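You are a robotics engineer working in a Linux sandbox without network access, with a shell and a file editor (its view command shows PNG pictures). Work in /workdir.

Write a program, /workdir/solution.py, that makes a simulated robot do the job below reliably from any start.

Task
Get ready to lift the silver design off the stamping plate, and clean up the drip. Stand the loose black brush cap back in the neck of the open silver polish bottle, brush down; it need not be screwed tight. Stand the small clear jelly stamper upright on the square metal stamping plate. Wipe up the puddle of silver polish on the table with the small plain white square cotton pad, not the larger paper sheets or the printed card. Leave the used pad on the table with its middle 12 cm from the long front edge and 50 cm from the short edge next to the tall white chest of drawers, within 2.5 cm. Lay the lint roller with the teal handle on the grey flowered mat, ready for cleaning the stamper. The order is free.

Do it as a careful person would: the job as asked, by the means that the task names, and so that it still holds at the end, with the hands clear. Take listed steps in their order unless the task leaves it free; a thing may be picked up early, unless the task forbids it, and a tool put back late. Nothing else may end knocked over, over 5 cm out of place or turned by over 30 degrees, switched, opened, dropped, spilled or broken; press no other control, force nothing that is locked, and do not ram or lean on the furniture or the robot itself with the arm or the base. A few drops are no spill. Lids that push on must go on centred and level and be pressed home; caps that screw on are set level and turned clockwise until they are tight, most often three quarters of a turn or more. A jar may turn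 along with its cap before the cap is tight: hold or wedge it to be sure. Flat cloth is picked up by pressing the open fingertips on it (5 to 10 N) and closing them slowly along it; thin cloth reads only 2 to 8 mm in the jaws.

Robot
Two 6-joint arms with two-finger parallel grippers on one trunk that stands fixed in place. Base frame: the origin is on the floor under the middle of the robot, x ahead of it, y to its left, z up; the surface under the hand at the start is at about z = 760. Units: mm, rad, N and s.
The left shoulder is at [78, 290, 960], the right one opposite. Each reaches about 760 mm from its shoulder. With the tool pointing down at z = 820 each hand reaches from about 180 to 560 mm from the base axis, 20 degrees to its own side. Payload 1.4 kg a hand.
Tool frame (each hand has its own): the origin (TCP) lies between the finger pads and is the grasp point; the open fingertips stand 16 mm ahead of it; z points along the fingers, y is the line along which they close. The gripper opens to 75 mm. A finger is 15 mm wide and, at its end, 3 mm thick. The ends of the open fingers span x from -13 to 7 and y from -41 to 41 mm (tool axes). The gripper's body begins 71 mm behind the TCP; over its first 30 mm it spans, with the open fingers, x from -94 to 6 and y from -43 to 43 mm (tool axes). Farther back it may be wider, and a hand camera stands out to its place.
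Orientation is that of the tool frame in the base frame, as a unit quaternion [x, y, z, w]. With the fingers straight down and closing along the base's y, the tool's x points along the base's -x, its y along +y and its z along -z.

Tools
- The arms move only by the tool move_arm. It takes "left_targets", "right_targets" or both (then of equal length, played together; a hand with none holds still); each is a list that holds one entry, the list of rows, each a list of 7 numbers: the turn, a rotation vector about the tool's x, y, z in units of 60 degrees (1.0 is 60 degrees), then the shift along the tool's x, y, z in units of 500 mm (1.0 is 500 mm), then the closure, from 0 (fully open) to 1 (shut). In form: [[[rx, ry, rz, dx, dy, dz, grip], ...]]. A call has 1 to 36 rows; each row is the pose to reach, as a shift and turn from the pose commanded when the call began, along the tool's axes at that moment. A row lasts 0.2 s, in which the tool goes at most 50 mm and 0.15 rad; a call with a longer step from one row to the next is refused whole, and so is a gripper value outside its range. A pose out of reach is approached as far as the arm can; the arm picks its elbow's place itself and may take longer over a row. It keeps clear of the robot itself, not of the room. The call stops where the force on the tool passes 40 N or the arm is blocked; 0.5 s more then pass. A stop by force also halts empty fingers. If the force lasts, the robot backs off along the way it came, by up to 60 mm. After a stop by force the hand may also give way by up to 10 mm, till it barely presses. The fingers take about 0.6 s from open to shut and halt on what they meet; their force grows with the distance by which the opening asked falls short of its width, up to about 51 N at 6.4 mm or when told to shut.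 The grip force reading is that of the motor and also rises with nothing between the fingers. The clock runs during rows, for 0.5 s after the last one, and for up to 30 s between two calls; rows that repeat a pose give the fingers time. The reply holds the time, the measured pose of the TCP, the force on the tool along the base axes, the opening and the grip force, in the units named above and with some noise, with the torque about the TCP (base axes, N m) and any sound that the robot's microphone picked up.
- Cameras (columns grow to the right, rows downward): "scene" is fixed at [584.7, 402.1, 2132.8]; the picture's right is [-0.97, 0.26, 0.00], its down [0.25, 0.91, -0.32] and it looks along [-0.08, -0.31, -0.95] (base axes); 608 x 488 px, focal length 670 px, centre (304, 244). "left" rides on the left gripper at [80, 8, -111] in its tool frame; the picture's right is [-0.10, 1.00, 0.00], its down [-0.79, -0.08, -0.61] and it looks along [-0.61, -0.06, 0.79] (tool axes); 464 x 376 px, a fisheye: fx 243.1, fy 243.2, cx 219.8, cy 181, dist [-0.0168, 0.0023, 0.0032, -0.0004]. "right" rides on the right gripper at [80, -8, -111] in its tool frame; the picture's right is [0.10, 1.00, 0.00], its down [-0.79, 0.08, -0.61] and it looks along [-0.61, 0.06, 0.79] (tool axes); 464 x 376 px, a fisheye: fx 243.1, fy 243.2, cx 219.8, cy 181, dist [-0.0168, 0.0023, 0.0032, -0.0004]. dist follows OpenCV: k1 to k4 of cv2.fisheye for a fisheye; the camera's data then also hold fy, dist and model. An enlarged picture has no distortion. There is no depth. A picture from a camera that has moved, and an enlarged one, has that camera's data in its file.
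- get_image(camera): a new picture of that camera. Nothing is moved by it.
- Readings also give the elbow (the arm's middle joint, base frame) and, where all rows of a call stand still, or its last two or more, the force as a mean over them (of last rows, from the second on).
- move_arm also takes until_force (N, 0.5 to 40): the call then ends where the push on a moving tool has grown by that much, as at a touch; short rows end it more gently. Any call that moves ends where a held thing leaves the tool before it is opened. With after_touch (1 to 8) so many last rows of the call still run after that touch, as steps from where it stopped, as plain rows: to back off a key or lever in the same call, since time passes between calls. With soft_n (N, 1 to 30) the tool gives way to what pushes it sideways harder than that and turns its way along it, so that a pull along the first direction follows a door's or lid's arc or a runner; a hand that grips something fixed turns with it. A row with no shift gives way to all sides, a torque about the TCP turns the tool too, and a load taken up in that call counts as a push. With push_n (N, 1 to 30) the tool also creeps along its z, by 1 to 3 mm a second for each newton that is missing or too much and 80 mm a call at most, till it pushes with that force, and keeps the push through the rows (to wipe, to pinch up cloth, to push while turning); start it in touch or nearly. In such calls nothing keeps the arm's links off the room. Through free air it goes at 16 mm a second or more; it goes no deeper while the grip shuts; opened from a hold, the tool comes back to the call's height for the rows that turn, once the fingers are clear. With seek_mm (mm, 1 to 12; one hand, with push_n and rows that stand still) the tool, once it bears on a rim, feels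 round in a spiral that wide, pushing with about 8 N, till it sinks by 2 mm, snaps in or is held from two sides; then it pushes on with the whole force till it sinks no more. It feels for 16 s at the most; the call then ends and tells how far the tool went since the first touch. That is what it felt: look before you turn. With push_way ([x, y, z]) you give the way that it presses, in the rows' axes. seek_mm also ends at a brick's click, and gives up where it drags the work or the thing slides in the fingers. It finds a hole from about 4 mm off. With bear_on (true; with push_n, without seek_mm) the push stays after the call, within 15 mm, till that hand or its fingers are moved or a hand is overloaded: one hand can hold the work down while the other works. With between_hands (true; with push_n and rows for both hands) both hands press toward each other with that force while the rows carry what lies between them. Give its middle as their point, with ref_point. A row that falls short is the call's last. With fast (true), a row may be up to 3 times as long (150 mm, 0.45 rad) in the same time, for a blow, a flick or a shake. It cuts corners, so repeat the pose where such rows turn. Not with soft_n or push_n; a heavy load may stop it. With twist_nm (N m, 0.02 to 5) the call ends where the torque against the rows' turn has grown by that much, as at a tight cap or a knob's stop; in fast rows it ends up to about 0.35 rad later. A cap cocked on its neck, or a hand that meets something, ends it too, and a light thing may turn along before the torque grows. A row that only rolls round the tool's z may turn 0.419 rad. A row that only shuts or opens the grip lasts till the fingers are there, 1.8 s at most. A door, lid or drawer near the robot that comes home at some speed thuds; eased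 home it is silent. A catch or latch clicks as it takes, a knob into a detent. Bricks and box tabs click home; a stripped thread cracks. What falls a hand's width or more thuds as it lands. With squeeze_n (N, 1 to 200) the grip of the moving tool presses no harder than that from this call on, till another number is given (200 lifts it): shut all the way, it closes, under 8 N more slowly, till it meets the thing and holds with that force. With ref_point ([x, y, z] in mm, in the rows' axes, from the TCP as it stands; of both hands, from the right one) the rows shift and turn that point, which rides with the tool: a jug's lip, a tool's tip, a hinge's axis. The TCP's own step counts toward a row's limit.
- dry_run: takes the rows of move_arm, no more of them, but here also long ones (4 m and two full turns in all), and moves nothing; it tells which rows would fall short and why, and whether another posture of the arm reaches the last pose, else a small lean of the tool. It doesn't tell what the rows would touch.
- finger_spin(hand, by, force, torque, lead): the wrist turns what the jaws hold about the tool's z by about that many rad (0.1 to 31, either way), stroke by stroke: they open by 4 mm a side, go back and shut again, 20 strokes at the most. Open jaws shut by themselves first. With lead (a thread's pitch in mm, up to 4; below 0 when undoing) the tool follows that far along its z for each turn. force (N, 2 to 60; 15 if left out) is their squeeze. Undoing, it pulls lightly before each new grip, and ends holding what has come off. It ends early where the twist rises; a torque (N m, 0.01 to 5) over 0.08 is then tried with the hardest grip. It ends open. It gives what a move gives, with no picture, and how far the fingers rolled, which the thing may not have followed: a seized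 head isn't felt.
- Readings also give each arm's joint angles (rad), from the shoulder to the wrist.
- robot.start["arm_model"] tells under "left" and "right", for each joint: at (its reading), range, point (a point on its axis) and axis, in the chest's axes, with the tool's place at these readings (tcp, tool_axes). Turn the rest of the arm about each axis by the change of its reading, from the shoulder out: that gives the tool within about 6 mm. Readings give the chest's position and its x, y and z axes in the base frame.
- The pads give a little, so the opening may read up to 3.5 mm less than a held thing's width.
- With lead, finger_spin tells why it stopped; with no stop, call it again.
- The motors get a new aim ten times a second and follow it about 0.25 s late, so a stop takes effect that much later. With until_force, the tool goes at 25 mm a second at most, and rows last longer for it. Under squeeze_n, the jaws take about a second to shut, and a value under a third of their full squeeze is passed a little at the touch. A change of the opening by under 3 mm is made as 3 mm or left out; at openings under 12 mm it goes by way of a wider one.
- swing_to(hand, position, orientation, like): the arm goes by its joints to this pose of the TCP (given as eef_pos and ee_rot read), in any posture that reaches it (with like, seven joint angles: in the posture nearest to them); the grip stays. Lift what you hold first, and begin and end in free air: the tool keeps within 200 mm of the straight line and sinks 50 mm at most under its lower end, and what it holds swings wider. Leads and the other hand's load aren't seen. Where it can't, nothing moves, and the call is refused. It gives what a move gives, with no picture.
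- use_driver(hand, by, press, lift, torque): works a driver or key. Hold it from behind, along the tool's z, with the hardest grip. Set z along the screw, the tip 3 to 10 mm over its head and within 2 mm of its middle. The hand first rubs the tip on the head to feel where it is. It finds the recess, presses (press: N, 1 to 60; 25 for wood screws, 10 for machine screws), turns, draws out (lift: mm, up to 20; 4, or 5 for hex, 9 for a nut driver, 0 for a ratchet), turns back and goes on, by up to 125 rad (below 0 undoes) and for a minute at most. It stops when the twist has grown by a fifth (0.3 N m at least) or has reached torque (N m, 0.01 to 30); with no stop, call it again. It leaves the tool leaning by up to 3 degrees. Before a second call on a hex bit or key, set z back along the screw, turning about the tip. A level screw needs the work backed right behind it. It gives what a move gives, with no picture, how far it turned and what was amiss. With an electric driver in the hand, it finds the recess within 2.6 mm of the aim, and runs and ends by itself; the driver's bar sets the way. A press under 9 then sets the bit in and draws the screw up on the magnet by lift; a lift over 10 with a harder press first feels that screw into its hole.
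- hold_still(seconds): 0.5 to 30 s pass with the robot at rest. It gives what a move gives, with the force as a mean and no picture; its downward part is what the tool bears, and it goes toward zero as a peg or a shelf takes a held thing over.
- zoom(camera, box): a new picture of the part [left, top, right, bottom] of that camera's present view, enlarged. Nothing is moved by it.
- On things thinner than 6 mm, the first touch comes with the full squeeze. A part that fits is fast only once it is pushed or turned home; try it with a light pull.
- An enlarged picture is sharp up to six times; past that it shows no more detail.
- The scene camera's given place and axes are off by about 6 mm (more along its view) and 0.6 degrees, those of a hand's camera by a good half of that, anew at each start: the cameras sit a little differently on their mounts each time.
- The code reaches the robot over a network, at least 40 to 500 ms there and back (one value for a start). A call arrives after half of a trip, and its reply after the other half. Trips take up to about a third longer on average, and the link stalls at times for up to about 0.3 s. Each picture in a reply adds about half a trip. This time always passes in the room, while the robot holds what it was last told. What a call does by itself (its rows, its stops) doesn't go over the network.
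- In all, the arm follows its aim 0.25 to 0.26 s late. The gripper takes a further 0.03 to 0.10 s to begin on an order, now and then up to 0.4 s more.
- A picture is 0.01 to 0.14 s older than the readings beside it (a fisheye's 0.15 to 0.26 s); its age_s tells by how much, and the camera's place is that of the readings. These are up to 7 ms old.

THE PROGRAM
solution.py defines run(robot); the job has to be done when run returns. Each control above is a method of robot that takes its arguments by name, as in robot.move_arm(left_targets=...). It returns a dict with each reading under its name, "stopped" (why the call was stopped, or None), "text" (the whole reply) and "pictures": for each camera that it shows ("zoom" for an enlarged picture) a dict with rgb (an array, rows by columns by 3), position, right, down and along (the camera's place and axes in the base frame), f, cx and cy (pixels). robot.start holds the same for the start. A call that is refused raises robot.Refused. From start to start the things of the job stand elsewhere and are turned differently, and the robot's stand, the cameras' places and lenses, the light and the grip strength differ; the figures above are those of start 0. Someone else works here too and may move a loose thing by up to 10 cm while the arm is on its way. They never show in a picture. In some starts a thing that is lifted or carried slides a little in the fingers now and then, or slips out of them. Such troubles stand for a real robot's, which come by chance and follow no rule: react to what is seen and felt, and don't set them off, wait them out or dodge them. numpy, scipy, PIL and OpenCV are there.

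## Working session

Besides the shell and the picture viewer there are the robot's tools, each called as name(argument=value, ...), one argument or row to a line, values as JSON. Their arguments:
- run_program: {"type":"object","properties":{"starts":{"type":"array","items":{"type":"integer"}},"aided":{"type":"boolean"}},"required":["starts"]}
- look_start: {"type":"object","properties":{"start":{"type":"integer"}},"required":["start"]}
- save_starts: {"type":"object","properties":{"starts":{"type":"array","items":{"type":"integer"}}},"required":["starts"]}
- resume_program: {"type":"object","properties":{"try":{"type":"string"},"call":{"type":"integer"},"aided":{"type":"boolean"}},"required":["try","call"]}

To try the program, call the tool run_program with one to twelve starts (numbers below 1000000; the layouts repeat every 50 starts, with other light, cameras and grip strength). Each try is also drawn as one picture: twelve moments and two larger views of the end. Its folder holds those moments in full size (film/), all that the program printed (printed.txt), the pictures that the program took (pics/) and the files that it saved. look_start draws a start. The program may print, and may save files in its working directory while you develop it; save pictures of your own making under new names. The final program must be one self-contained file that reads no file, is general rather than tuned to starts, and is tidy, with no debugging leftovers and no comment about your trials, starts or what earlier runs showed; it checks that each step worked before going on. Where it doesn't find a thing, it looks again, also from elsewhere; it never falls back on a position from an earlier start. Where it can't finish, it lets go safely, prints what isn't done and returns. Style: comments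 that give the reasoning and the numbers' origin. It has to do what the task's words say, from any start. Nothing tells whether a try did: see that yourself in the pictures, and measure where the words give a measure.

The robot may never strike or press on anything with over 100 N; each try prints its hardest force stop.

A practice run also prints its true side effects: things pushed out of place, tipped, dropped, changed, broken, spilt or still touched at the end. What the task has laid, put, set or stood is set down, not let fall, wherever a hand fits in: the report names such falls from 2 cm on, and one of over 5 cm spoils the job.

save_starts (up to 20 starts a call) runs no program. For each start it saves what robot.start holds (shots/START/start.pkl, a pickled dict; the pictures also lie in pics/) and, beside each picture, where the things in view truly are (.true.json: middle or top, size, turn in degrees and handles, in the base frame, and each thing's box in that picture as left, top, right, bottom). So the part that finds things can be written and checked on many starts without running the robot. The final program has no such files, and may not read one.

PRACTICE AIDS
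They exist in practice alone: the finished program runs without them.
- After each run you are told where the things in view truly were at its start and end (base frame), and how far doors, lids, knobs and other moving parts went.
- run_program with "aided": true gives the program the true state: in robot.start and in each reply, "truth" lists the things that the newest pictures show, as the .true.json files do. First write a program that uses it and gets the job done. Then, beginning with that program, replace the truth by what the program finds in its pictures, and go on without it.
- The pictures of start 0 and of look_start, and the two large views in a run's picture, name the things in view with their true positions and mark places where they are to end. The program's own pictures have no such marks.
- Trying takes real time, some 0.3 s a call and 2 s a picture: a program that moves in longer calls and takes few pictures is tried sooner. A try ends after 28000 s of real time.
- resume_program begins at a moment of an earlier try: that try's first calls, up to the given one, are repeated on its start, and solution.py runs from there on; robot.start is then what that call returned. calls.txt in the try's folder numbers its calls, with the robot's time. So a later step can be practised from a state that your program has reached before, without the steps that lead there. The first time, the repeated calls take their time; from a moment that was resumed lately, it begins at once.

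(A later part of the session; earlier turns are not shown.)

View /workdir/start0/pics/000_scene.png

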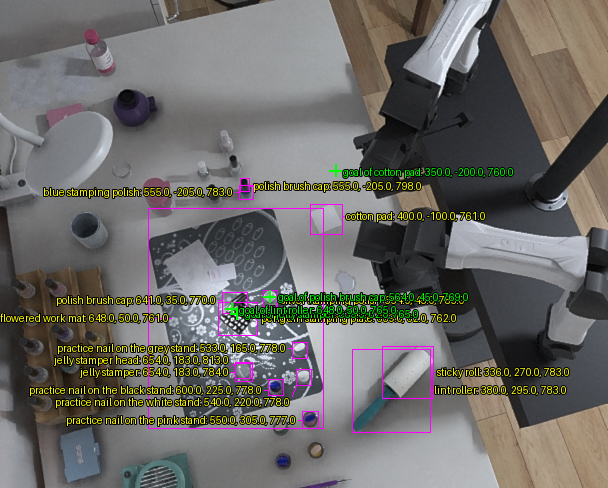

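```bash
cd /workdir && grep -n "steer\|feed\|jaws\|grip slip\|SURVEY\|ERRAND" runs/040_start1/log.txt | head -70 | cut -c1-230; cat ov.py; nproc
```

```text
1:[58] SURVEY open bottle [-92.1 -12.2] | plate [-8.8 11.6 36.6] | brush cap [-20.5 -20.5  25.1] | stamper [ 12.9 182.9] | lint roller [-216.6  329.  -129.3] | cotton pad [-248.1 -150.4    8. ] stands 3 puddles [1204] scores  bott
2:[58] ERRAND the brush cap right cost 1.0 lean at place 56 grip [-11.3  -0.5 781.4] goal [ 593.9 -361.8   57.2] 153
9:[82]   jaws 0 15.1
11:[89]    grip slip [ 0.3 -0.  -0.4] -0.3 q 0.82 w 15.1
13:[93]    grip slip [ 0.3 -0.1 -0.4] 0.0 q 0.82 w 15.1
15:[96]   steer s 61 h 14 miss [ 5.  -4.4  1.4] tilt 1.2 | mid est [  5.2  -3.8 854.4] true [  5.  -4. 854.] tilt 1 bottle [506.0, 38.0, 785.0]
16:[97]    grip slip [ 0.2 -0.  -0.2] -0.1 q 0.87 w 15.1
17:[100]   steer s 61 h 11 miss [ 1.7 -1.1  2. ] tilt 1.5 | mid est [  1.9  -0.3 852. ] true [  2.  -1. 851.] tilt 2 bottle [506.0, 38.0, 785.0]
18:[103]   steer s 61 h 8 miss [-0.3 -0.4 -0.1] tilt 2.1 | mid est [  0.1   0.7 847.4] true [  0.   0. 846.] tilt 2 bottle [506.0, 38.0, 785.0]
19:[106]   steer s 61 h 6 miss [-0.8 -0.1 -2.2] tilt 2.1 | mid est [ -0.4   0.9 843.2] true [  0.   1. 842.] tilt 2 bottle [506.0, 38.0, 785.0]
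20:[109]   steer s 61 h 4 miss [-0.4  0.7 -1.2] tilt 2.2 | mid est [  0.1   1.8 842. ] true [  0.   1. 841.] tilt 2 bottle [506.0, 38.0, 785.0]
21:[112]   steer s 61 h 3 miss [-0.4  0.9 -0. ] tilt 2.2 | mid est [  0.    1.9 842. ] true [  0.   2. 841.] tilt 2 bottle [506.0, 38.0, 785.0]
22:[115]   steer s 61 h 3 miss [-0.1  1.5 -1.4] tilt 1.9 | mid est [  0.3   2.4 840.5] true [  0.   2. 840.] tilt 2 bottle [506.0, 38.0, 785.0]
23:[118]   steer s 61 h 2 miss [-1.2 -0.  -0.3] tilt 2.3 | mid est [ -0.6   1.1 840.2] true [  0.   1. 839.] tilt 2 bottle [506.0, 38.0, 785.0]
24:[121]   steer s 61 h 1 miss [-0.7  0.6  0.7] tilt 2.2 | mid est [ -0.2   1.7 840.9] true [  0.   1. 840.] tilt 2 bottle [506.0, 38.0, 785.0]
25:[124]   steer s 61 h 2 miss [-0.   1.6  0.1] tilt 1.9 | mid est [  0.4   2.5 841. ] true [  1.   2. 840.] tilt 2 bottle [506.0, 38.0, 785.0]
26:[127]   steer s 61 h -6 miss [-0.8  0.2  1.9] tilt 2.3 | mid est [ -0.3   1.3 834.4] true [  0.   1. 833.] tilt 2 bottle [506.0, 38.0, 785.0]
27:[128]    grip slip [0. 0. 0.] 0.1 q 0.80 w 15.1
28:[128]  feed 61.0 True
29:[131]   steer s 32 h 14 miss [ 0.   0.8 -0.6] tilt 2.4 | mid est [  0.    0.8 823.4] true [  0.   0. 822.] tilt 2 bottle [506.0, 38.0, 785.0]
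30:[132]    grip slip [0. 0. 0.] 0.0 q 0.71 w 15.1
31:[135]   steer s 32 h 11 miss [-1.  -1.  -3.1] tilt 3.3 | mid est [ -1.   -0.9 817.9] true [ -1.  -1. 817.] tilt 3 bottle [506.0, 38.0, 785.0]
32:[138]   steer s 32 h 8 miss [-0.1 -0.  -0.5] tilt 2.9 | mid est [ -0.1   0.  817.4] true [  0.   0. 816.] tilt 3 bottle [506.0, 38.0, 785.0]
33:[141]   steer s 32 h 6 miss [-0.  -0.2  0.8] tilt 2.9 | mid est [  0.   -0.1 817.3] true [  0.  -1. 816.] tilt 3 bottle [506.0, 38.0, 785.0]
34:[144]   steer s 32 h -6 miss [1.6 1.4 7.4] tilt 2.0 | mid est [  1.6   1.5 810.9] true [  2.   1. 810.] tilt 2 bottle [506.0, 38.0, 785.0]
35:[147]   steer s 32 h -6 miss [2.7 0.6 7.6] tilt 2.5 | mid est [  2.7   0.7 811.1] true [  2.   1. 810.] tilt 2 bottle [507.0, 37.0, 785.0]
36:[148]    grip slip [ 0.1  0.  -0.2] 0.0 q 0.69 w 15.1
37:[151]   steer s 32 h 24 miss [ -1.5  -5.3 -21.3] tilt 5.0 | mid est [ -1.5  -5.2 812.7] true [  0.  -3. 812.] tilt 5 bottle [505.0, 35.0, 786.0]
38:[154]   steer s 32 h 14 miss [-2.4 -2.4 -5.2] tilt 4.3 | mid est [ -1.3  -3.  818.8] true [ -1.  -2. 818.] tilt 4 bottle [506.0, 36.0, 785.0]
39:[155]    grip slip [-0.1 -0.   0.2] -0.1 q 0.78 w 15.1
40:[158]   steer s 32 h 9 miss [0.2 0.9 0.7] tilt 2.6 | mid est [  1.2   0.3 819.4] true [  1.   3. 818.] tilt 3 bottle [506.0, 35.0, 785.0]
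41:[161]   steer s 32 h 8 miss [-0.5  0.   1.2] tilt 3.0 | mid est [  0.5  -0.6 819.7] true [  1.   2. 819.] tilt 3 bottle [506.0, 35.0, 785.0]
42:[164]   steer s 32 h 6 miss [-0.   0.7  3.5] tilt 2.7 | mid est [  1.    0.1 820. ] true [  1.   2. 819.] tilt 3 bottle [506.0, 35.0, 785.0]
43:[167]   steer s 32 h 5 miss [0.9 1.8 5.2] tilt 2.2 | mid est [  1.9   1.2 820.2] true [  2.   3. 819.] tilt 2 bottle [506.0, 36.0, 785.0]
44:[170]   steer s 32 h 4 miss [0.6 1.2 4.8] tilt 2.5 | mid est [  1.6   0.6 818.8] true [  2.   2. 818.] tilt 2 bottle [506.0, 36.0, 785.0]
45:[173]   steer s 32 h 3 miss [ 0.4  0.8 -0.3] tilt 2.8 | mid est [  1.4   0.2 812.7] true [  2.   2. 812.] tilt 3 bottle [506.0, 36.0, 785.0]
46:[176]   steer s 32 h 3 miss [ 0.  -0.3 -1.9] tilt 2.9 | mid est [  1.   -0.9 810.7] true [  1.   2. 810.] tilt 3 bottle [506.0, 35.0, 785.0]
47:[179]   steer s 32 h -6 miss [0.3 0.1 7.3] tilt 2.7 | mid est [  1.4  -0.5 810.8] true [  1.   2. 810.] tilt 3 bottle [506.0, 35.0, 785.0]
48:[182]   steer s 32 h -6 miss [1.6 0.4 7.6] tilt 2.8 | mid est [  2.6  -0.2 811.1] true [  2.   2. 810.] tilt 3 bottle [507.0, 35.0, 785.0]
49:[183]    grip slip [-0.   0.1 -0. ] 0.1 q 0.77 w 15.1
50:[186]   steer s 32 h 24 miss [ -1.1  -3.  -22.5] tilt 4.3 | mid est [ -0.   -3.6 811.5] true [ -1.  -1. 811.] tilt 4 bottle [507.0, 35.0, 785.0]
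51:[189]   steer s 32 h 14 miss [-1.  -5.  -4.7] tilt 4.5 | mid est [ -2.   -4.2 819.3] true [ -1.   1. 818.] tilt 4 bottle [505.0, 32.0, 785.0]
52:[190]    grip slip [-0.  -0.1 -0. ] -0.1 q 0.88 w 15.1
53:[193]   steer s 32 h 9 miss [ 0.2 -2.   0.7] tilt 3.4 | mid est [ -0.8  -1.3 820. ] true [  0.   3. 819.] tilt 3 bottle [505.0, 33.0, 785.0]
54:[196]   steer s 32 h 8 miss [0.7 1.  2.6] tilt 2.3 | mid est [ -0.2   1.8 821.1] true [  0.   3. 820.] tilt 2 bottle [506.0, 36.0, 785.0]
55:[199]   steer s 32 h 6 miss [-0.   1.4  3.4] tilt 2.4 | mid est [ -1.    2.1 819.9] true [  0.   3. 819.] tilt 2 bottle [505.0, 37.0, 785.0]
56:[202]   steer s 32 h 5 miss [1.3 3.5 6.6] tilt 2.0 | mid est [  0.3   4.2 821.6] true [  1.   3. 821.] tilt 2 bottle [506.0, 39.0, 785.0]
57:[205]   steer s 32 h 4 miss [-0.2  1.5  1.7] tilt 3.0 | mid est [ -1.2   2.3 815.7] true [ -1.   1. 815.] tilt 3 bottle [506.0, 39.0, 785.0]
58:[208]   steer s 32 h 3 miss [-0.9  0.6  0.9] tilt 3.4 | mid est [ -1.9   1.3 813.9] true [ -2.   0. 813.] tilt 3 bottle [506.0, 39.0, 785.0]
59:[211]   steer s 32 h 3 miss [-1.   0.4 -0.5] tilt 3.4 | mid est [ -1.9   1.2 812.5] true [ -2.   0. 812.] tilt 3 bottle [506.0, 39.0, 785.0]
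60:[214]   steer s 32 h 3 miss [-0.9  0.5 -0.5] tilt 3.3 | mid est [ -1.8   1.3 812. ] true [ -2.   0. 811.] tilt 3 bottle [506.0, 39.0, 785.0]
61:[217]   steer s 32 h 2 miss [-0.6  0.7 -0.1] tilt 3.3 | mid est [ -1.6   1.4 811.9] true [ -1.   0. 811.] tilt 3 bottle [506.0, 39.0, 785.0]
62:[220]   steer s 32 h -6 miss [2.4 2.3 7.8] tilt 2.6 | mid est [  1.4   3.  811.3] true [  1.   0. 810.] tilt 2 bottle [507.0, 40.0, 785.0]
63:[223]   steer s 32 h -6 miss [ 1.3 -0.4  1.7] tilt 3.6 | mid est [  0.3   0.4 805.2] true [  1.   1. 804.] tilt 3 bottle [506.0, 37.0, 785.0]
64:[224]    grip slip [ 0. -0.  0.] 0.1 q 0.93 w 15.1
65:[224]  feed 32.0 True
66:[225]   jaws 28.0 28.3
67:[245] SURVEY capped bottle [-91.8 -14.5] | plate [-9.1 11.7 36.8] | stamper [ 12.9 182.9] | lint roller [-216.6  329.1 -129.3] | cotton pad [-248.2 -150.3    8.2] stands 3 puddles [795] scores  bottle 0.30/0.30 capped 0.47/0.44
68:[245] ERRAND the stamper left cost 0.5 lean at place 35 grip [  0.   0. 801.] goal [  -9.1   11.7 -760. ] -38
75:[266]   jaws 0 31.6
77:[273]    grip slip [ 0.8 -0.3 -1.6] 2.0 q 0.23 w 31.6
80:[278]    grip slip [-0.1  0.1 -0.1] 0.4 q 0.31 w 31.6
83:[285]   jaws 50.0 49.8
84:[304] SURVEY capped bottle [-91.9 -14.5] | plate [-9.1 11.7 36.8] | stamper [-6.8 12. ] | lint roller [-216.6  329.1 -129.3] | cotton pad [-248.2 -150.3    8. ] stands 3 puddles [778] scores  bottle 0.30/0.30 capped 0.46/0.44 p
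85:[304] ERRAND the lint roller left cost 2.2 lean at place 35 grip [-42.   0. 783.] goal [ -22.6  102.  -760. ] -150
99:[328]   jaws 0 17.9
102:[335]    grip slip [0. 0. 0.] 0.0 q 0.14 w 17.9
104:[339]    grip slip [0. 0. 0.] 0.0 q 0.17 w 17.9
107:[349]   jaws 44.0 43.7
108:[368] SURVEY capped bottle [-91.9 -14.5] | plate [-9.1 11.8 36.6] | stamper [-6.9 12.1] | lint roller [ -19.2  101.  -149.8] | cotton pad [-248.2 -150.3    8. ] stands 3 puddles [773] scores  bottle 0.31/0.29 capped 0.47/0.43 
"""ov.py size cols run:n,n,... -> overlays of fit/grip views"""
from data import *
SH={s.name:s for s in (NECK,BOTTLE,CAPPED,STAMPER,PLATE,PAD,CAP,ROLLER)}
def grip_lines(v,grip=None):
    e=v.extra;p,R=e['taken'];q,Q=grip or e['grip'];eye=p+R@e['mount'][0];L=CapErrand.outline(CapErrand,eye) if e['name']==CAP.name else SH[e['name']].lines(0*e['x'],eye);return [(l-q)@Q for l in L]
def overlay(v,size):
    e=v.extra;k=size/v.rgb.shape[1];im=cv2.resize(bright(v.rgb,.7),None,fx=k,fy=k,interpolation=cv2.INTER_AREA)
    if v.tag=='fit': draw(v,SH[e['name']].lines(e['x'],v.C),im,scale=k);t=f"{e['score']:.2f}"
    elif v.tag=='grip':
        draw(v.placed(*e['mount']),grip_lines(v),im,scale=k);t=''
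        if e['bottle'] is not None: draw(v,NECK.lines(e['bottle'],v.C),im,(0,255,0),scale=k)
    else: t=''
    return label(im,f"{e.get('n','')} {v.tag} {t}")
if __name__=='__main__':
    ims=[]
    for a in sys.argv[3:]:
        run,ns=a.split(':');V=dev.views(run,M);ns=ns.split(',')
        for n in ns:
            ims+=[overlay(v,int(sys.argv[1])) for v in V if v.tag in('fit','grip') and str(v.extra['n'])==n][-1:] if n.isdigit() else [overlay(v,int(sys.argv[1])) for v in tag(V,n)]
    save('v/a.png',tile(ims,int(sys.argv[2])))
2
```

```bash
cd /workdir && cat > t49.py <<'E'
import sys,dev,numpy as np
np.set_printoptions(precision=1,suppress=True,linewidth=200)
for run in sys.argv[1:]:
    C=dev.calls(run)
    for n,(name,kw,r) in enumerate(C):
        if name=='move_arm':
            side='left' if 'left_targets' in kw else 'right'
            rows=np.array(kw[side+'_targets'][0])
            if np.abs(rows[:,:6]).max()<1e-9 and 'push_n' not in kw:
                b=[c[2] for c in C[:n] if side+'_eef_pos' in c[2]][-1]
                print(run,n,side,'grip',round(rows[-1,6],2),'dp',np.array(r[side+'_eef_pos'])-b[side+'_eef_pos'],'dq',1e3*(np.array(r[side+'_joint angles'])-b[side+'_joint angles']))
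E
python t49.py 040_start1 040_start3 040_start5 040_start8 | cut -c1-150; grep -n "steer\|feed\|jaws\|SURVEY" runs/040_start5/log.txt | sed -n '30,60p' | cut -c1-200; python ov.py 400 4 040_start1:93,128,132,148,155,183,190,224
```

```text
040_start1 82 right grip 1.0 dp [ 0.6 -1.3 -0.4] dq [-3.  0.  0.  2.  0.  0.  0.]
040_start1 225 right grip 0.63 dp [-0.4  0.4 -1. ] dq [ 0.  0.  0.  0.  2. -9.  0.]
040_start1 266 left grip 1.0 dp [-1.7 -0.8 -4.4] dq [ 1.  7.  0.  4.  0. -4. -3.]
040_start1 285 left grip 0.33 dp [-0.1  0.  -0.1] dq [ 0.  0.  0.  2. -2.  0.  0.]
040_start1 328 left grip 1.0 dp [ 0.  -0.1  0. ] dq [ 0.  0.  0.  0.  0.  0. -2.]
040_start1 349 left grip 0.41 dp [-0.3  0.  -0.3] dq [  0.   9.   0. -16.  13.   0.   0.]
040_start1 408 right grip 0.57 dp [2.9 1.8 0.8] dq [ -2.   2.   0.  -3.  -9. -10.   2.]
040_start3 70 left grip 1.0 dp [ 0.   0.1 -2.6] dq [ 0.  7.  0. -1. -2.  1.  0.]
040_start3 96 left grip 0.63 dp [0.2 0.3 0. ] dq [ 0.  0.  0.  0.  0.  0. -2.]
040_start3 139 left grip 1.0 dp [ 2.3 -0.1  0.4] dq [ -1.   2.   0.   4. -15.   4.   0.]
040_start3 165 left grip 0.63 dp [0.4 0.  0.2] dq [ 0.  0.  0.  0. -4.  0.  0.]
040_start3 257 left grip 1.0 dp [-0.4 -0.1 -0.3] dq [0. 2. 0. 0. 0. 0. 1.]
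040_start3 278 left grip 0.41 dp [-0.1 -0.3 -0.6] dq [ 0.  2.  0. -2.  0. -4.  0.]
040_start3 341 left grip 0.57 dp [ 2.2 -3.4  1.1] dq [  0.   0.   0.   4. -19.   0.  -1.]
040_start5 82 left grip 1.0 dp [ 1.8 -0.3 -0.3] dq [  0.   0.   0.   1. -11.   0.  -2.]
040_start5 222 left grip 0.63 dp [ 0.2  0.2 -1.2] dq [1. 0. 0. 0. 0. 7. 0.]
040_start5 336 left grip 1.0 dp [ 1.4  0.  -1.8] dq [-2.  7.  0. -3. -7. -1.  0.]
040_start5 358 left grip 0.33 dp [-0.4  0.3 -1.1] dq [0. 4. 0. 0. 0. 0. 0.]
040_start5 398 left grip 1.0 dp [-0.3 -1.  -0.7] dq [3. 4. 0. 0. 0. 0. 2.]
040_start5 422 left grip 0.41 dp [0.3 0.4 0.5] dq [0. 0. 0. 0. 0. 0. 0.]
040_start5 488 left grip 0.57 dp [0.8 0.5 1.1] dq [-1. -1.  0.  0.  4.  0.  0.]
040_start5 555 left grip 0.57 dp [1.4 0.  2.5] dq [-1. -2.  0. -6.  5. -2. -2.]
040_start8 82 left grip 1.0 dp [-0.3  0.3 -0.3] dq [0. 0. 0. 0. 2. 0. 0.]
040_start8 108 left grip 0.63 dp [0. 0. 0.] dq [0. 0. 0. 0. 0. 0. 0.]
040_start8 151 left grip 1.0 dp [-0.4  0.7 -0.8] dq [ 0. -1.  0.  4. -3.  0.  0.]
040_start8 180 left grip 0.63 dp [-0.4 -0.4  0. ] dq [2. 0. 0. 0. 0. 0. 0.]
040_start8 223 left grip 1.0 dp [-0.3 -0.3  0. ] dq [0. 0. 0. 0. 0. 0. 0.]
040_start8 245 left grip 0.33 dp [ 0.   0.1 -0.1] dq [0. 0. 0. 0. 0. 0. 0.]
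040_start8 282 left grip 1.0 dp [-1.1 -0.3 -1.6] dq [ 4.  7.  0.  4. -5.  1.  2.]
040_start8 304 left grip 0.41 dp [-0.4 -0.4  0. ] dq [ 0.  0.  0.  0. -2.  2.  3.]
040_start8 369 right grip 0.57 dp [3.1 1.6 0.8] dq [  0.   3.   0.  -4.  -7. -12.   1.]
48:[180]   steer s 32 h 14 miss [-1.8 -0.9 -5.1] tilt 5.1 | mid est [ -1.9   0.3 818.9] true [  1.   0. 819.] tilt 5 bottle [537.0, 19.0, 785.0]
50:[184]   steer s 32 h 9 miss [-1.2 -0.7  0.2] tilt 4.9 | mid est [ -1.3   0.4 819.3] true [  1.   0. 819.] tilt 5 bottle [537.0, 19.0, 785.0]
51:[187]   steer s 32 h 8 miss [ 0.1 -1.   0.5] tilt 4.2 | mid est [  0.    0.2 819. ] true [  3.   0. 819.] tilt 4 bottle [537.0, 19.0, 785.0]
52:[190]   steer s 32 h 6 miss [ 0.2 -0.8  2.6] tilt 4.1 | mid est [  0.1   0.4 819.1] true [  3.   0. 819.] tilt 4 bottle [537.0, 19.0, 785.0]
53:[193]   steer s 32 h 5 miss [2.  0.4 5.2] tilt 3.8 | mid est [  1.9   1.6 820.2] true [  4.   1. 820.] tilt 4 bottle [538.0, 19.0, 785.0]
54:[196]   steer s 32 h 4 miss [0.7 1.1 5.3] tilt 4.1 | mid est [  0.6   2.2 819.3] true [  2.   2. 819.] tilt 4 bottle [538.0, 19.0, 785.0]
55:[199]   steer s 32 h 3 miss [1.3 1.  3.2] tilt 3.9 | mid est [  1.2   2.1 816.2] true [  3.   2. 816.] tilt 4 bottle [538.0, 19.0, 785.0]
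56:[202]   steer s 32 h 3 miss [2.5 0.7 1.3] tilt 3.5 | mid est [  2.4   1.8 814.3] true [  3.   1. 814.] tilt 3 bottle [539.0, 19.0, 785.0]
57:[205]   steer s 32 h 3 miss [ 0.4  1.1 -1.6] tilt 4.3 | mid est [  0.3   2.3 811.4] true [  2.   2. 811.] tilt 4 bottle [538.0, 19.0, 785.0]
58:[208]   steer s 32 h 1 miss [ 0.   1.1 -1.4] tilt 4.4 | mid est [ -0.    2.3 810. ] true [  2.   2. 810.] tilt 4 bottle [538.0, 19.0, 785.0]
59:[211]   steer s 32 h -6 miss [0.3 0.5 6.5] tilt 3.8 | mid est [  0.3   1.7 810. ] true [  2.   1. 810.] tilt 4 bottle [538.0, 19.0, 785.0]
60:[214]   steer s 32 h -6 miss [ 0.9 -1.2  6.4] tilt 3.8 | mid est [  0.8   0.  809.9] true [  3.   1. 810.] tilt 4 bottle [538.0, 18.0, 785.0]
62:[218]   steer s 32 h 24 miss [ -4.5  -0.1 -23. ] tilt 6.0 | mid est [ -4.5   1.1 811. ] true [ -1.   1. 811.] tilt 6 bottle [536.0, 19.0, 786.0]
63:[218]  feed 32.0 False
64:[221]   steer s 32 h -3 miss [0.3 0.7 3.8] tilt 4.2 | mid est [  0.4   0.7 810.8] true [  2.   0. 811.] tilt 4 bottle [538.0, 19.0, 785.0]
65:[222]   jaws 28.0 28.5
66:[244] SURVEY plate [-8.7 12.1 36.2] | stamper [ 77.4 139.5] | lint roller [-281.5  125.3 -168.3] | cotton pad [-249.2 -148.4    7.7] stands 3 puddles [1081] scores  bottle 0.28/0.27 capped 0.27/0.2
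69:[306] SURVEY plate [-8.7 12.1 36.2] | stamper [ 77.4 139.5] | lint roller [-281.4  125.3 -168.3] | cotton pad [-249.2 -148.4    7.7] stands 3 puddles [1077] scores  cap 0.59/0.34 bottle 0.37/0.34 b
77:[336]   jaws 0 31.6
85:[358]   jaws 50.0 50.3
86:[380] SURVEY plate [-8.7 12.1 36.2] | stamper [-10.   13.7] | lint roller [-281.5  125.3 -168.3] | cotton pad [-249.2 -148.4    7.7] stands 3 puddles [1077] scores  bottle 0.27/0.27 capped 0.27/0.2
95:[398]   jaws 0 16.0
102:[422]   jaws 44.0 44.1
103:[444] SURVEY plate [-8.8 12.1 36.2] | brush cap [-57.4 -66.5 270.4] | stamper [-9.9 13.8] | lint roller [-87.9 -25.6 -89.8] | cotton pad [-249.2 -148.4    7.7] stands 3 puddles [1077] scores  bott
127:[488]   jaws 32 32.4
132:[518] SURVEY plate [-8.8 12.1 36.2] | brush cap [-57.4 -66.6 270.4] | stamper [-9.9 13.8] | lint roller [-87.8 -25.6 -89.9] | cotton pad [-292.9 -249.2    8. ] stands 3 puddles [366] scores  bottl
156:[555]   jaws 32 32.0
161:[585] SURVEY plate [-8.8 12.1 36.2] | brush cap [-57.4 -66.6 270.4] | stamper [-9.9 13.8] | lint roller [-87.8 -25.6 -89.9] | cotton pad [-290.  -250.2    7.7] stands 3 puddles [121, 76] scores  b
```

View /workdir/v/a.png

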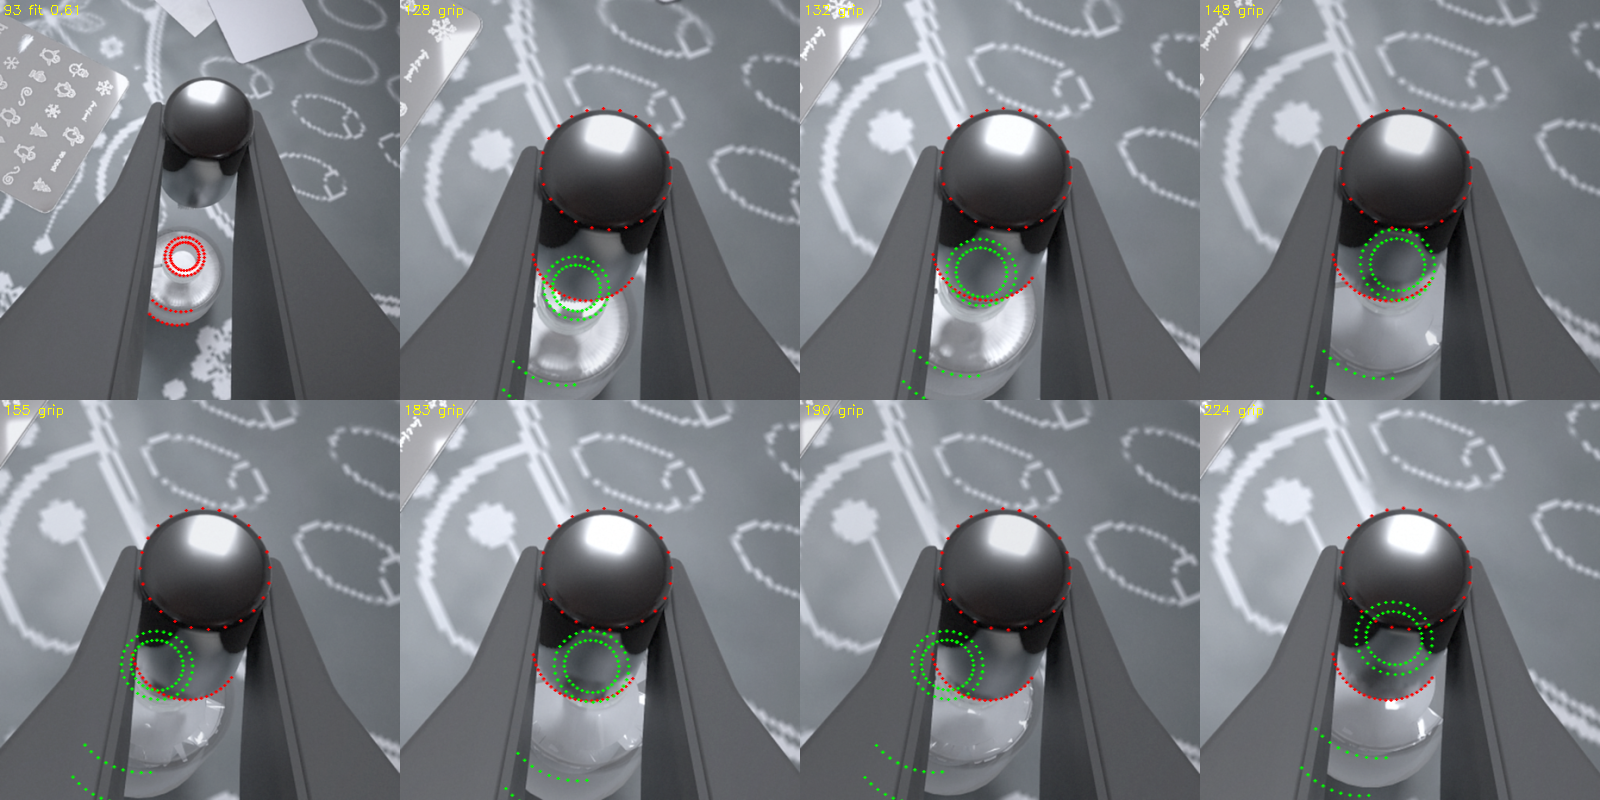

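```bash
cd /workdir && cat exp10.py t46.py data.py exp5.py; grep -n "edge\|PAD GOAL\|PADSLIDE\|slid\|pressed\|clings\|Could" runs/040_start3/log.txt runs/040_start1/log.txt | cut -c1-220
```

```text
from exp5 import *
def run(robot):
    robot=ST['r']=dev.Rec(robot);j=Job.__new__(Job);j.robot=robot;j.arms=[Arm(robot,s) for s in ('right','left')];a=j.arms[0]
    a.swing([a.aside(300,470,.6)]);a.find_fingers()
    for b in j.arms: b.park()
    m=j.mat=Mat(SceneCamera(robot));j.calibrate(a)
    for v in m.views: dev.keep('mat',v,centre=m.centre,yaw=m.yaw)
    dev.keep('scene',m.scene.picture())
    R0=turn(2,m.yaw);corner=at_height(m.centre+R0@[-418,-750,0],760);a.swing([a.aside(300,400,.5)],opening=75)
    for x,y,z,az,lean,roll in ((-230,-330,1000,-.8,.15,0),(-280,-380,1000,-.4,0,0),(-280,-430,1060,-.3,.25,0),(-280,-380,1100,-.4,.3,0),(-230,-430,1000,-.4,.15,0)):
        a.swing([a.solve(at_height(m.centre+[x,y,0],z),leaning(az,lean)@turn(2,roll))[0]]);robot.hold_still(seconds=.5)
        p=a.picture();v=m.locate(p,12) or m.locate(p,36);dev.keep('pose',p)
        o=[]
        for w in (p,v):
            g=w and table_edge([w],corner+R0@[50,120,0],-R0[:,1],21);o.append(g and round((g[0]-corner)@R0[:,1],1))
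        print(o,v and v.C-p.C)
from data import *
import os
class S2(Upright):
    def lines(s,x,eye):
        L=super().lines(x,eye)
        for (r0,z0),(r1,z1) in s.sides:
            a=flanks(lifted(x,z0),lifted(x,z1),r0,eye,12);b=flanks(lifted(x,z0),lifted(x,z1),r1,eye,12);w=np.linspace(0,1,12)[:,None]
            L+=[p*(1-w)+q*w for p,q in zip(a,b)]
        return L
rng=np.random.default_rng(0)
for run in sorted(os.listdir('runs')):
    if run<'030' or not os.path.exists(f'runs/{run}/views.pkl'): continue
    for v in dev.views(run,M):
        if v.tag=='fit' and v.extra['name']==STAMPER.name:
            x0=v.extra['x0'];x,s=STAMPER.fit(v,x0,3);E=Edges(v,1.3)
            rings=[round(float(E.score([l])),2) for l in STAMPER.lines(x,v.C)]
            prof=[]
            for z in (766,772,778,784,790,795,810):
                rs=np.arange(11,18,.2);sc=[E.score(flanks(lifted(x,z-2.5),lifted(x,z+2.5),r,v.C,6)) for r in rs];prof.append(f'{rs[np.argmax(sc)]:.1f}({max(sc):.2f})')
            print(run,v.extra['reach'],f"was {v.extra['score']:.2f} now {s:.2f}",x-x0,rings,' '.join(prof))
from tools import *
import dev,sys,glob,time;M=dev.load();globals().update({k:v for k,v in M.__dict__.items() if not k.startswith('__')})
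from tools import tile
np.set_printoptions(precision=2,suppress=True,linewidth=170)
RUNS=[f'026_start{s}' for s in (0,2,3,5,7,10,11,14,17,23,25,28)]+['019_start8','016_start1','016_start4','019_start27']
def load(run):
    V=dev.views(run,M);e=[v for v in V if v.tag=='mat'][0].extra;c=e['centre'];s=int(run.split('start')[1]);T={}
    for cam in ['scene','left','right']:
        for o in json.load(open(f'/workdir/shots/{s}/pics/000_{cam}.true.json'))['things']:
            if o['name']=='polish brush cap' and o['tilt']<30: continue
            T[o['name']]=o
    m=np.array(T['flowered work mat']['centre'])
    W=lambda p: c+turn(2,e['yaw'])@(np.array(p,float)-m)
    return V,c,e['yaw'],T,m,W
def tag(V,*t): return [v for v in V if v.tag in t]
def label(im,s): im=np.ascontiguousarray(im);cv2.putText(im,str(s),(3,14),0,.45,(255,255,0));return im
import os,devrun,dev;from devrun import M,log,ST
globals().update({k:v for k,v in M.__dict__.items() if not k.startswith('__') and k not in('run','print')})
def begin(robot):
    robot=ST['r']=dev.Rec(robot);j=Job.__new__(Job);j.robot=robot;j.arms=[Arm(robot,s) for s in ('right','left')];a=j.arms[0]
    a.swing([a.aside(300,470,.6)]);a.find_fingers()
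    for b in j.arms: b.park()
    j.mat=Mat(SceneCamera(robot));j.calibrate(a);j.survey=j.bottle=j.pad_goal=j.puddle=None;j.look();return j,a
def run(robot):
    try: run_(robot)
    except Exception as e:
        import traceback;log(traceback.format_exc());print(repr(e)[:150])
def run_(robot):
    s=int(os.getcwd().split('start')[-1]);j,a=begin(robot);c=j.mat.centre;S=j.survey
    P=S.puddles()[0].mean(0)[:2];goal=P+[0,-130]
    def measure(t):
        if t!='0':
            p,R=a.pose();a.swing([a.solve(at_height(p,910),R)[0]]);a.park()
        mid=at_height(P+[0,-30],760);pl=Plan(j.mat.scene.cover(corners(mid,(80,150)),.4),mid,(80,150),.5);dev.keep('m'+t,pl.view)
        x=PAD.find(pl,3)[0][0];S.places[PAD]=x;return x
    def new(op=24,push=4):
        e=PadSlide([a],S,[(*goal,5)]);e.OPENING,e.PUSH=op,push;a.swing([a.aside(300,400,.5),a.solve(*e.over(130))[0]],opening=op);e.press();return e
    def go(e,to,step): a.glide(at_height(to-a.pose()[0][:2],0),e.R,step,push_n=e.PUSH)
    def snap(t): dev.keep('w'+t,a.enlarged(np.array([a.pose()[0]-15*UP]),90));log(t,a.width(),a.pose()[0]-at_height(P,760),a.reply['right_contact_force'])
    def pinch():
        e=new(40,7)
        for op in (34,28,22,16,10,5,0): a.play([a.aim]*2,op,push_n=7)
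        snap('pinched');e.release();a.locate();snap('lifted');return e
    def lay(e,at):
        e.x=np.r_[at,0];a.swing([a.solve(*e.over(35))[0]]);a.locate();a.settle(*e.over(12),2,2);a.shift(*e.over(7));a.play([a.aim]*8,push_n=2);e.pressing=True;snap('laid')
    def wait(t,f):
        for _ in range(int(t/7)): a.play([a.aim]*33,push_n=f)
    def bead():
        j.look();L=j.survey.puddles();return L[0].mean(0)[:2] if L else P
    measure('0');v=VARIANT[s];print(v)
    if v=='dab':
        e=pinch();lay(e,P);a.play([a.aim]*3,16,push_n=2);a.play([a.aim]*3,28,push_n=2);a.play([a.aim]*3,38,push_n=2);e.release();measure('1');j.robot.hold_still(seconds=30);measure('2')
        e=new();wait(14,4);go(e,goal,3);e.release();measure('3')
    if v=='held':
        e=pinch();lay(e,P);e.PUSH=4;wait(7,4)
        for d in ((0,30),(0,-40),(20,-30),(20,40),(-20,40),(-20,-40),(0,0)): go(e,P+d,5)
        snap('wiped');e.release();lay(e,goal);a.play([a.aim]*3,30,push_n=2);e.release();measure('1')
    if v=='fast':
        e=new();go(e,P-[0,65],5);go(e,P+[0,6],20);e.release();measure('1');j.robot.hold_still(seconds=30);measure('2');e=new();go(e,goal,3);e.release();measure('3')
    if v=='light':
        e=new(24,1);go(e,P-[0,62],5);go(e,P+[0,30],.25);snap('end');go(e,goal,5);e.release();measure('1')
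    if v=='hard':
        e=new(24,12);go(e,P-[0,62],5);go(e,P+[0,30],1);snap('end');go(e,goal,5);e.release();measure('1')
    if v=='slide+dab':
        e=new();go(e,P-[0,62],5);go(e,P+[0,10],.5);go(e,goal,5);e.release();measure('1');b=bead()
        e=pinch();lay(e,b);wait(14,2);a.play([a.aim]*3,28,push_n=2);a.play([a.aim]*3,38,push_n=2);e.release();measure('2');e=new();go(e,goal,3);e.release();measure('3')
VARIANT={1:'dab',4:'held',6:'fast',9:'light',13:'hard',19:'slide+dab'}
runs/040_start3/log.txt:22:[99] Could not stand the brush cap in the bottle this time: the open bottle is not where it was
runs/040_start3/log.txt:44:[168] Could not stand the brush cap in the bottle this time: the open bottle is not where it was
runs/040_start3/log.txt:48:[191] Could not stand the stamper on the plate this time: the stamper is not where it was
runs/040_start3/log.txt:52:[214] Could not stand the stamper on the plate this time: the stamper is not where it was
runs/040_start3/log.txt:79:[298]   edge [ 432.1 -250.   760. ] [-1.  0.  0.] (array([ 234.7, -263.2,  760. ]), array([-1.,  0.,  0.]))
runs/040_start3/log.txt:80:[304]   edge [ 268.4 -500.2  760. ] [-0. -1.  0.] (array([ 267.6, -651.4,  760. ]), array([ 0., -1.,  0.]))
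runs/040_start3/log.txt:81:[305] PAD GOAL error [ 1.7 -6.9]
runs/040_start3/log.txt:82:[305] PADSLIDE left cost 0.5 [[ 403.5   32.4    7. ]
runs/040_start3/log.txt:90:[318]   pressed [1.7 0.6 2.7]
runs/040_start3/log.txt:95:[326]   slid, pad off [ 2.3 -1.6] hand off pad [2.4 3.6 1.8] F [1.9, -2.4, 5.8]
runs/040_start3/log.txt:97:[330]   slid, pad off [ -0.5 -10.9] hand off pad [0.9 3.6 4.9] F [1.0, -4.3, 6.9]
runs/040_start3/log.txt:102:[339]   slid, pad off [ 4.3 -1.1] hand off pad [-0.9  1.8  5.9] F [-4.0, 7.8, 3.4]
runs/040_start3/log.txt:107:[347]   clings False lift [-1.7  4.2 27.8]
runs/040_start3/log.txt:108:[352] Could not wipe up the puddle this time: the left arm was stopped: out of reach
runs/040_start3/log.txt:112:[406] Could not wipe up the puddle this time: neither arm can slide the pad along its way
runs/040_start1/log.txt:109:[369]   edge [ 379.1 -250.   760. ] [-1.  0.  0.] (array([ 183.5, -248. ,  760. ]), array([-1.,  0.,  0.]))
runs/040_start1/log.txt:110:[375]   edge [ 217.5 -500.1  760. ] [-0. -1.  0.] (array([ 216.7, -706.1,  760. ]), array([ 0., -1.,  0.]))
runs/040_start1/log.txt:111:[376] PAD GOAL error [ 2.4 -9.9]
runs/040_start1/log.txt:112:[376] PADSLIDE right cost 0.0 [[ 351.8  -17.4    7. ]
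runs/040_start1/log.txt:119:[389]   pressed [-1.  -1.   2.5]
runs/040_start1/log.txt:121:[393]   slid, pad off [ 0.7 -4.8] hand off pad [-0.6 -0.5  2.7] F [-2.1, -3.7, 3.9]
runs/040_start1/log.txt:124:[397]   slid, pad off [-1.  -1.5] hand off pad [-0.5  0.2  2.3] F [-3.1, -5.5, 3.4]
runs/040_start1/log.txt:127:[406]   slid, pad off [ 4.5 -1.5] hand off pad [-1.9 -3.2  4. ] F [3.3, 3.6, 6.0]
runs/040_start1/log.txt:131:[413]   clings False lift [-6.8 -2.8 20. ]
```

```bash
cd /workdir && cp -r src src_041 && python - <<'E'
import re
def sub(f,a,b,n=1):
    s=open('src/'+f).read();assert s.count(a)>=1,(f,a);assert n==0 or s.count(a)==n,(f,a,s.count(a));open('src/'+f,'w').write(s.replace(a,b))
sub('b_outline.py','''    """The two straight outlines of a cylinder from a to b."""''','''    """The two side outlines of a cylinder from a to b; radius may be a column, one for each point."""''')
sub('b_outline.py','np.minimum(radius / distance, 1)','np.minimum(np.mean(radius) / distance, 1)')
sub('e_things.py','''class Stamper(Upright):
''','''class Stamper(Upright):
    WAIST = np.interp(np.linspace(0, 5, 21), range(6), [14.7, 14.2, 13.8, 14.2, 15.1, 15.9])[:, None]

    def lines(self, x, eye):
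        """A hand camera looks at it slantwise, and so also sees its waist."""
        waist = flanks(lifted(x, 766.0), lifted(x, 796.0), self.WAIST, eye, len(self.WAIST))
        return super().lines(x, eye) + waist * bool(eye[2] < 1500)

''')
E
cat > t50.py <<'E'
from data import *
import os
rng=np.random.default_rng(0)
old=Upright('o',0,0,STAMPER.rings,[])
for run in sorted(os.listdir('runs')):
    if run<'030' or not os.path.exists(f'runs/{run}/views.pkl'): continue
    for v in dev.views(run,M):
        if v.tag=='fit' and v.extra['name']==STAMPER.name and v.extra['reach']>5:
            x0=v.extra['x0'];o=''
            for S in (old,STAMPER):
                x,s=S.fit(v,x0,3);y,t=S.fit(v,x0,12);E=Edges(v,1.3)
                g=np.stack(combinations(np.arange(-14,14,.5),np.arange(-14,14,.5)),-1);g=g[np.linalg.norm(g,axis=1)>4]
                o+=f' | {x-x0} {s:.2f} far {np.linalg.norm(y-x):.1f} {t:.2f} rival {E.score(S.lines(x+g,v.C)).max():.2f}'
            print(run,o)
E
python t50.py; grep -ho " cap [0-9.]*/[0-9.]*" runs/03[5-9]*/log.txt runs/04*/log.txt | sort | uniq -c | awk '{printf "%s ",$3}'; echo; grep -ho "capped [0-9.]*/[0-9.]*" runs/03[5-9]*/log.txt runs/04*/log.txt | sort | uniq -c | awk '{printf "%s ",$3}'
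```

```text
039_start3  | [-0.6  0.6] 0.41 far 0.1 0.41 rival 0.20 | [-0.6  0.6] 0.46 far 0.1 0.46 rival 0.22
040_start1  | [0.6 0.5] 0.44 far 0.1 0.44 rival 0.20 | [0.6 0.3] 0.56 far 0.1 0.55 rival 0.23
040_start3  | [-0.1  0.2] 0.32 far 5.5 0.18 rival 0.19 | [0.  0.3] 0.37 far 0.1 0.37 rival 0.20
040_start3  | [-0.1  0.2] 0.30 far 4.4 0.19 rival 0.19 | [0.  0.3] 0.36 far 0.1 0.35 rival 0.20
040_start5  | [ 0.2 -0.6] 0.40 far 0.2 0.40 rival 0.22 | [ 0.2 -0.6] 0.46 far 0.0 0.46 rival 0.22
040_start8  | [-0.7  0.2] 0.38 far 0.1 0.38 rival 0.16 | [-0.7  0.2] 0.41 far 0.1 0.41 rival 0.17
0.32/0.26 0.32/0.30 0.37/0.36 0.47/0.43 0.48/0.38 0.48/0.41 0.57/0.32 0.57/0.33 0.57/0.37 0.58/0.36 0.59/0.34 0.65/0.44 0.69/0.35 0.70/0.38 0.73/0.33 0.75/0.42 0.79/0.33 0.79/0.36 0.81/0.33 0.82/0.38 0.85/0.37 0.85/0.41 0.87/0.34 0.87/0.35 0.87/0.40 0.88/0.39 0.89/0.34 0.89/0.38 0.90/0.37 0.90/0.38 0.90/0.60 0.90/0.61 0.91/0.34 0.91/0.51 
0.27/0.26 0.28/0.27 0.31/0.27 0.37/0.36 0.40/0.38 0.41/0.31 0.41/0.32 0.42/0.32 0.43/0.38 0.44/0.43 0.45/0.27 0.45/0.39 0.46/0.44 0.47/0.43 0.47/0.44 0.48/0.43 0.55/0.43 0.55/0.44 0.55/0.45 0.56/0.44 0.59/0.31 0.65/0.25 
```

```bash
cd /workdir && cat > ed.py <<'E'
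def sub(f,a,b,n=1):
    s=open('/workdir/src/'+f).read();assert s.count(a)>=1,(f,a);assert n==0 or s.count(a)==n,(f,a,s.count(a));open('/workdir/src/'+f,'w').write(s.replace(a,b))
def cut(f,a,b,new):
    "replace from a up to (not including) b; b None = end"
    s=open('/workdir/src/'+f).read();assert s.count(a)==1,(f,a,s.count(a));i=s.index(a);j=len(s) if b is None else s.index(b,i+1);open('/workdir/src/'+f,'w').write(s[:i]+new+s[j:])
E
python - <<'E'
from ed import *
sub('e_things.py','Stamper("the stamper", 0.27, 0.2,','Stamper("the stamper", 0.27, 0.26,')
g='g_errand.py'
sub(g,'''    x, score = shape.fit(view, x, reach)
    if score < shape.least_close:''','''    x, score = max((shape.fit(view, x, r) for r in {min(reach, 3), reach}), key=lambda fit: fit[1])
    if score < shape.least_close:''')
sub(g,'''    PLUMB = 10.0  # the last part of the way down, which has to be vertical
''','''    PLUMB = 10.0  # the last part of the way down, which has to be vertical
    PARTING = 50.0  # the opening for letting go; the hand sways by some millimetres as it rises
''')
sub(g,"crowding(arm, *pick_out(places, k), self.OPENING, self.obstacles, self.PLUMB))","crowding(arm, *pick_out(places, k), self.PARTING, self.obstacles, self.PLUMB))")
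sub(g,'''        arm.settle(self.over(0)[0], (3, 1.2))
        self.holding = True
''','''        arm.settle(self.over(0)[0], (3, 1.2))
        self.grasp()

    def grasp(self):
        arm = self.arm
        self.holding = True
''')
sub(g,'''        self.arm.jaws(self.OPENING)
        self.holding = False
''','''        self.arm.jaws(self.PARTING)
        self.holding = False
''')
sub(g,'''        if self.holding:
            with contextlib.suppress(Trouble):
                self.travel(frame(self.x))''','''        if self.holding:
            self.PARTING = self.OPENING
            with contextlib.suppress(Trouble):
                self.travel(frame(self.x))''')
sub(g,"            return edges.score(moved) - (change / (1 + change)) @ self.DOUBT\n","            return edges.score(moved) - (change / (1 + change)) @ self.DOUBT - self.misleading(v[:, 3])\n")
sub(g,"        if quality > self.SHAPE.least_close:","        if quality > 0.8 * self.SHAPE.least_close:  # the fingers hide a part")
sub(g,'''    def look_at_grip(self, *others):''','''    def misleading(self, turns):
        """For turns in the fingers, whether the outline would fit the picture for a wrong reason."""
        return False

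    def look_at_grip(self, *others):''')
sub(g,"plate = sight(self.arm, PLATE, self.survey[PLATE], 6)","plate = sight(self.arm, PLATE, self.survey[PLATE], 3)")
sub(g,"SHAPE, OPENING, SQUEEZE, WIDTH = ROLLER, 44.0, 40, (10, 26)","SHAPE, OPENING, SQUEEZE, WIDTH, PARTING = ROLLER, 44.0, 40, (10, 26), 44.0")
sub(g,"SHAPE, OPENING, SQUEEZE, WIDTH, PLUMB = CAP, 28.0, 20, (12, 19), 46.0","SHAPE, OPENING, SQUEEZE, WIDTH, PARTING, PLUMB = CAP, 28.0, 20, (12, 19), 40.0, 46.0")
sub(g,"((pitch - 0.95) / 0.5) ** 2","((pitch - 0.95) / 0.25) ** 2")
cut(g,"    def point(self, s):",None,'''    def misleading(self, turns):
        """With its top turned toward the camera, the arc of its mouth would fall on the top's ring."""
        return np.arccos(self.grip[1][0, 2]) - turns < 0.68

    def point(self, s):
        """In tool axes, the point of the cap's axis that is s from its top."""
        return (self.TOP + [s, 0, 0] - self.grip[0]) @ self.grip[1]

    def where(self, s):
        """That point, from the middle of the bottle's rim."""
        p, R = self.arm.pose()
        return p + R @ self.point(s) - at_height(self.bottle, NECK_Z)

    def steer(self, s, height, beyond=0.0):
        """Moves that point to a height over the rim, and so far away from the camera; returns the miss."""
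        return self.arm.nudge(at_height(self.bottle + beyond * self.away, NECK_Z + height), self.point(s))

    def sight_bottle(self):
        """The neck shows between the fingers while the cap hangs upright a little beyond it.

        Cap and neck are seen in one picture, so that the camera's own errors drop out.
        """
        arm = self.arm
        self.away = unit(self.bottle - arm.camera().C[:2])
        R = arm.pose()[1]
        R = spin(np.cross(R @ (self.point(1) - self.point(0)), -UP)) @ R
        arm.approach(at_height(self.bottle + 9 * self.away, NECK_Z + 22) - R @ self.point(BRUSH_END), R)
        for reach in (3, 6, 9):
            for _ in range(3):
                if np.linalg.norm(self.steer(BRUSH_END, 20, 9)[:2]) < 1.5:
                    break
            view = self.look_at_grip(np.concatenate(NECK.lines(self.bottle, arm.camera().C)))
            place, score = NECK.fit(view, self.bottle, reach)
            if score > NECK.least_close:
                self.bottle = place
                return
        raise Trouble("the open bottle is not where it was")

    def hover(self, s, beyond=0.0):
        """Brings the brush's end, or the cap's mouth, to just over the rim. Either has 1.3 mm of play.

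        The arm's steps scatter by about as much, so it takes several; it ends after a good one.
        They go down bit by bit, since the shoulder would lag by a centimetre if it had to reverse.
        """
        for k, height in enumerate((17, 13, 10, 8, 7, 6, 5.5, 5, 4.5, 4, 3.5, 3, 3, 3, 3, 3)):
            self.steer(s, min(height, self.where(s)[2]), beyond)
            for _ in range(2):
                miss = self.where(s) - at_height(beyond * self.away, 0)
                good = miss[2] < 8 and np.linalg.norm(miss[:2]) < 0.35 + 0.035 * k
                if good or k == 1:
                    self.look_at_grip()
            if good:
                return

    def feed_brush(self):
        """Where it comes to rest on the rim, it is tried nearer and farther; the camera tells that worst."""
        for beyond in (0, 1.2, -1.2):
            self.hover(BRUSH_END, beyond)
            for _ in range(2):
                if self.steer(BRUSH_END, -6.5, beyond)[2] < 3.5:
                    break
            self.look_at_grip()
            if self.where(BRUSH_END)[2] < -3:
                return
            self.arm.rise(10)
        raise Trouble("the brush does not find the bottle's neck")

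    def top_height(self):
        """How high the top of the let-go cap is; the size of its ring in the picture tells."""
        start = at_height(self.bottle, SEATED_Z + 2)
        view = self.arm.enlarged(arc(start, UP, 16, self.arm.camera().C))
        along = unit(start - view.C)
        side = unit(np.cross(along, UP))
        ways, v = np.array([side, np.cross(along, side), along]), np.zeros(3)
        for blur, reach, step, halvings in ((0.5, [10, 10, 8], [0.6, 0.6, 4], 0), (0.15, [0.6, 0.6, 6], [0.15, 0.15, 1], 1)):
            edges = Edges(view, max(1.2, blur * view.f[0] / 130))  # blur is in mm
            v, score = search(lambda v: edges.score([arc(start + v @ ways, UP, 8.0, view.C)]), v, reach, step, halvings)
        if score < 0.35:
            raise Trouble("the brush cap is not to be seen on the bottle")
        return (start + v @ ways)[2] + 0.8

    def deliver(self):
        """Pushed down, the cap would catch on the rim and drag the bottle. So it is let go of just over
        the rim, brush inside, and sinks the last centimetre by itself. On the rim it would be 6 mm higher.
        """
        self.bottle = self.survey[BOTTLE]
        for again in range(4):
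            if again:
                self.steer(CAP_LENGTH, 0)
                self.base = self.base[0] + (self.where(0) + at_height(self.bottle, NECK_Z - SEATED_Z) - at_height(self.survey[BOTTLE], 0)), self.base[1]
                self.grasp()
            self.sight_bottle()
            self.feed_brush()
            self.hover(CAP_LENGTH)
            self.let_go()
            if self.top_height() < SEATED_Z + 3:
                return
        raise Trouble("the brush cap stays on the bottle's rim")
''')
E
```

```text
(no output)
```

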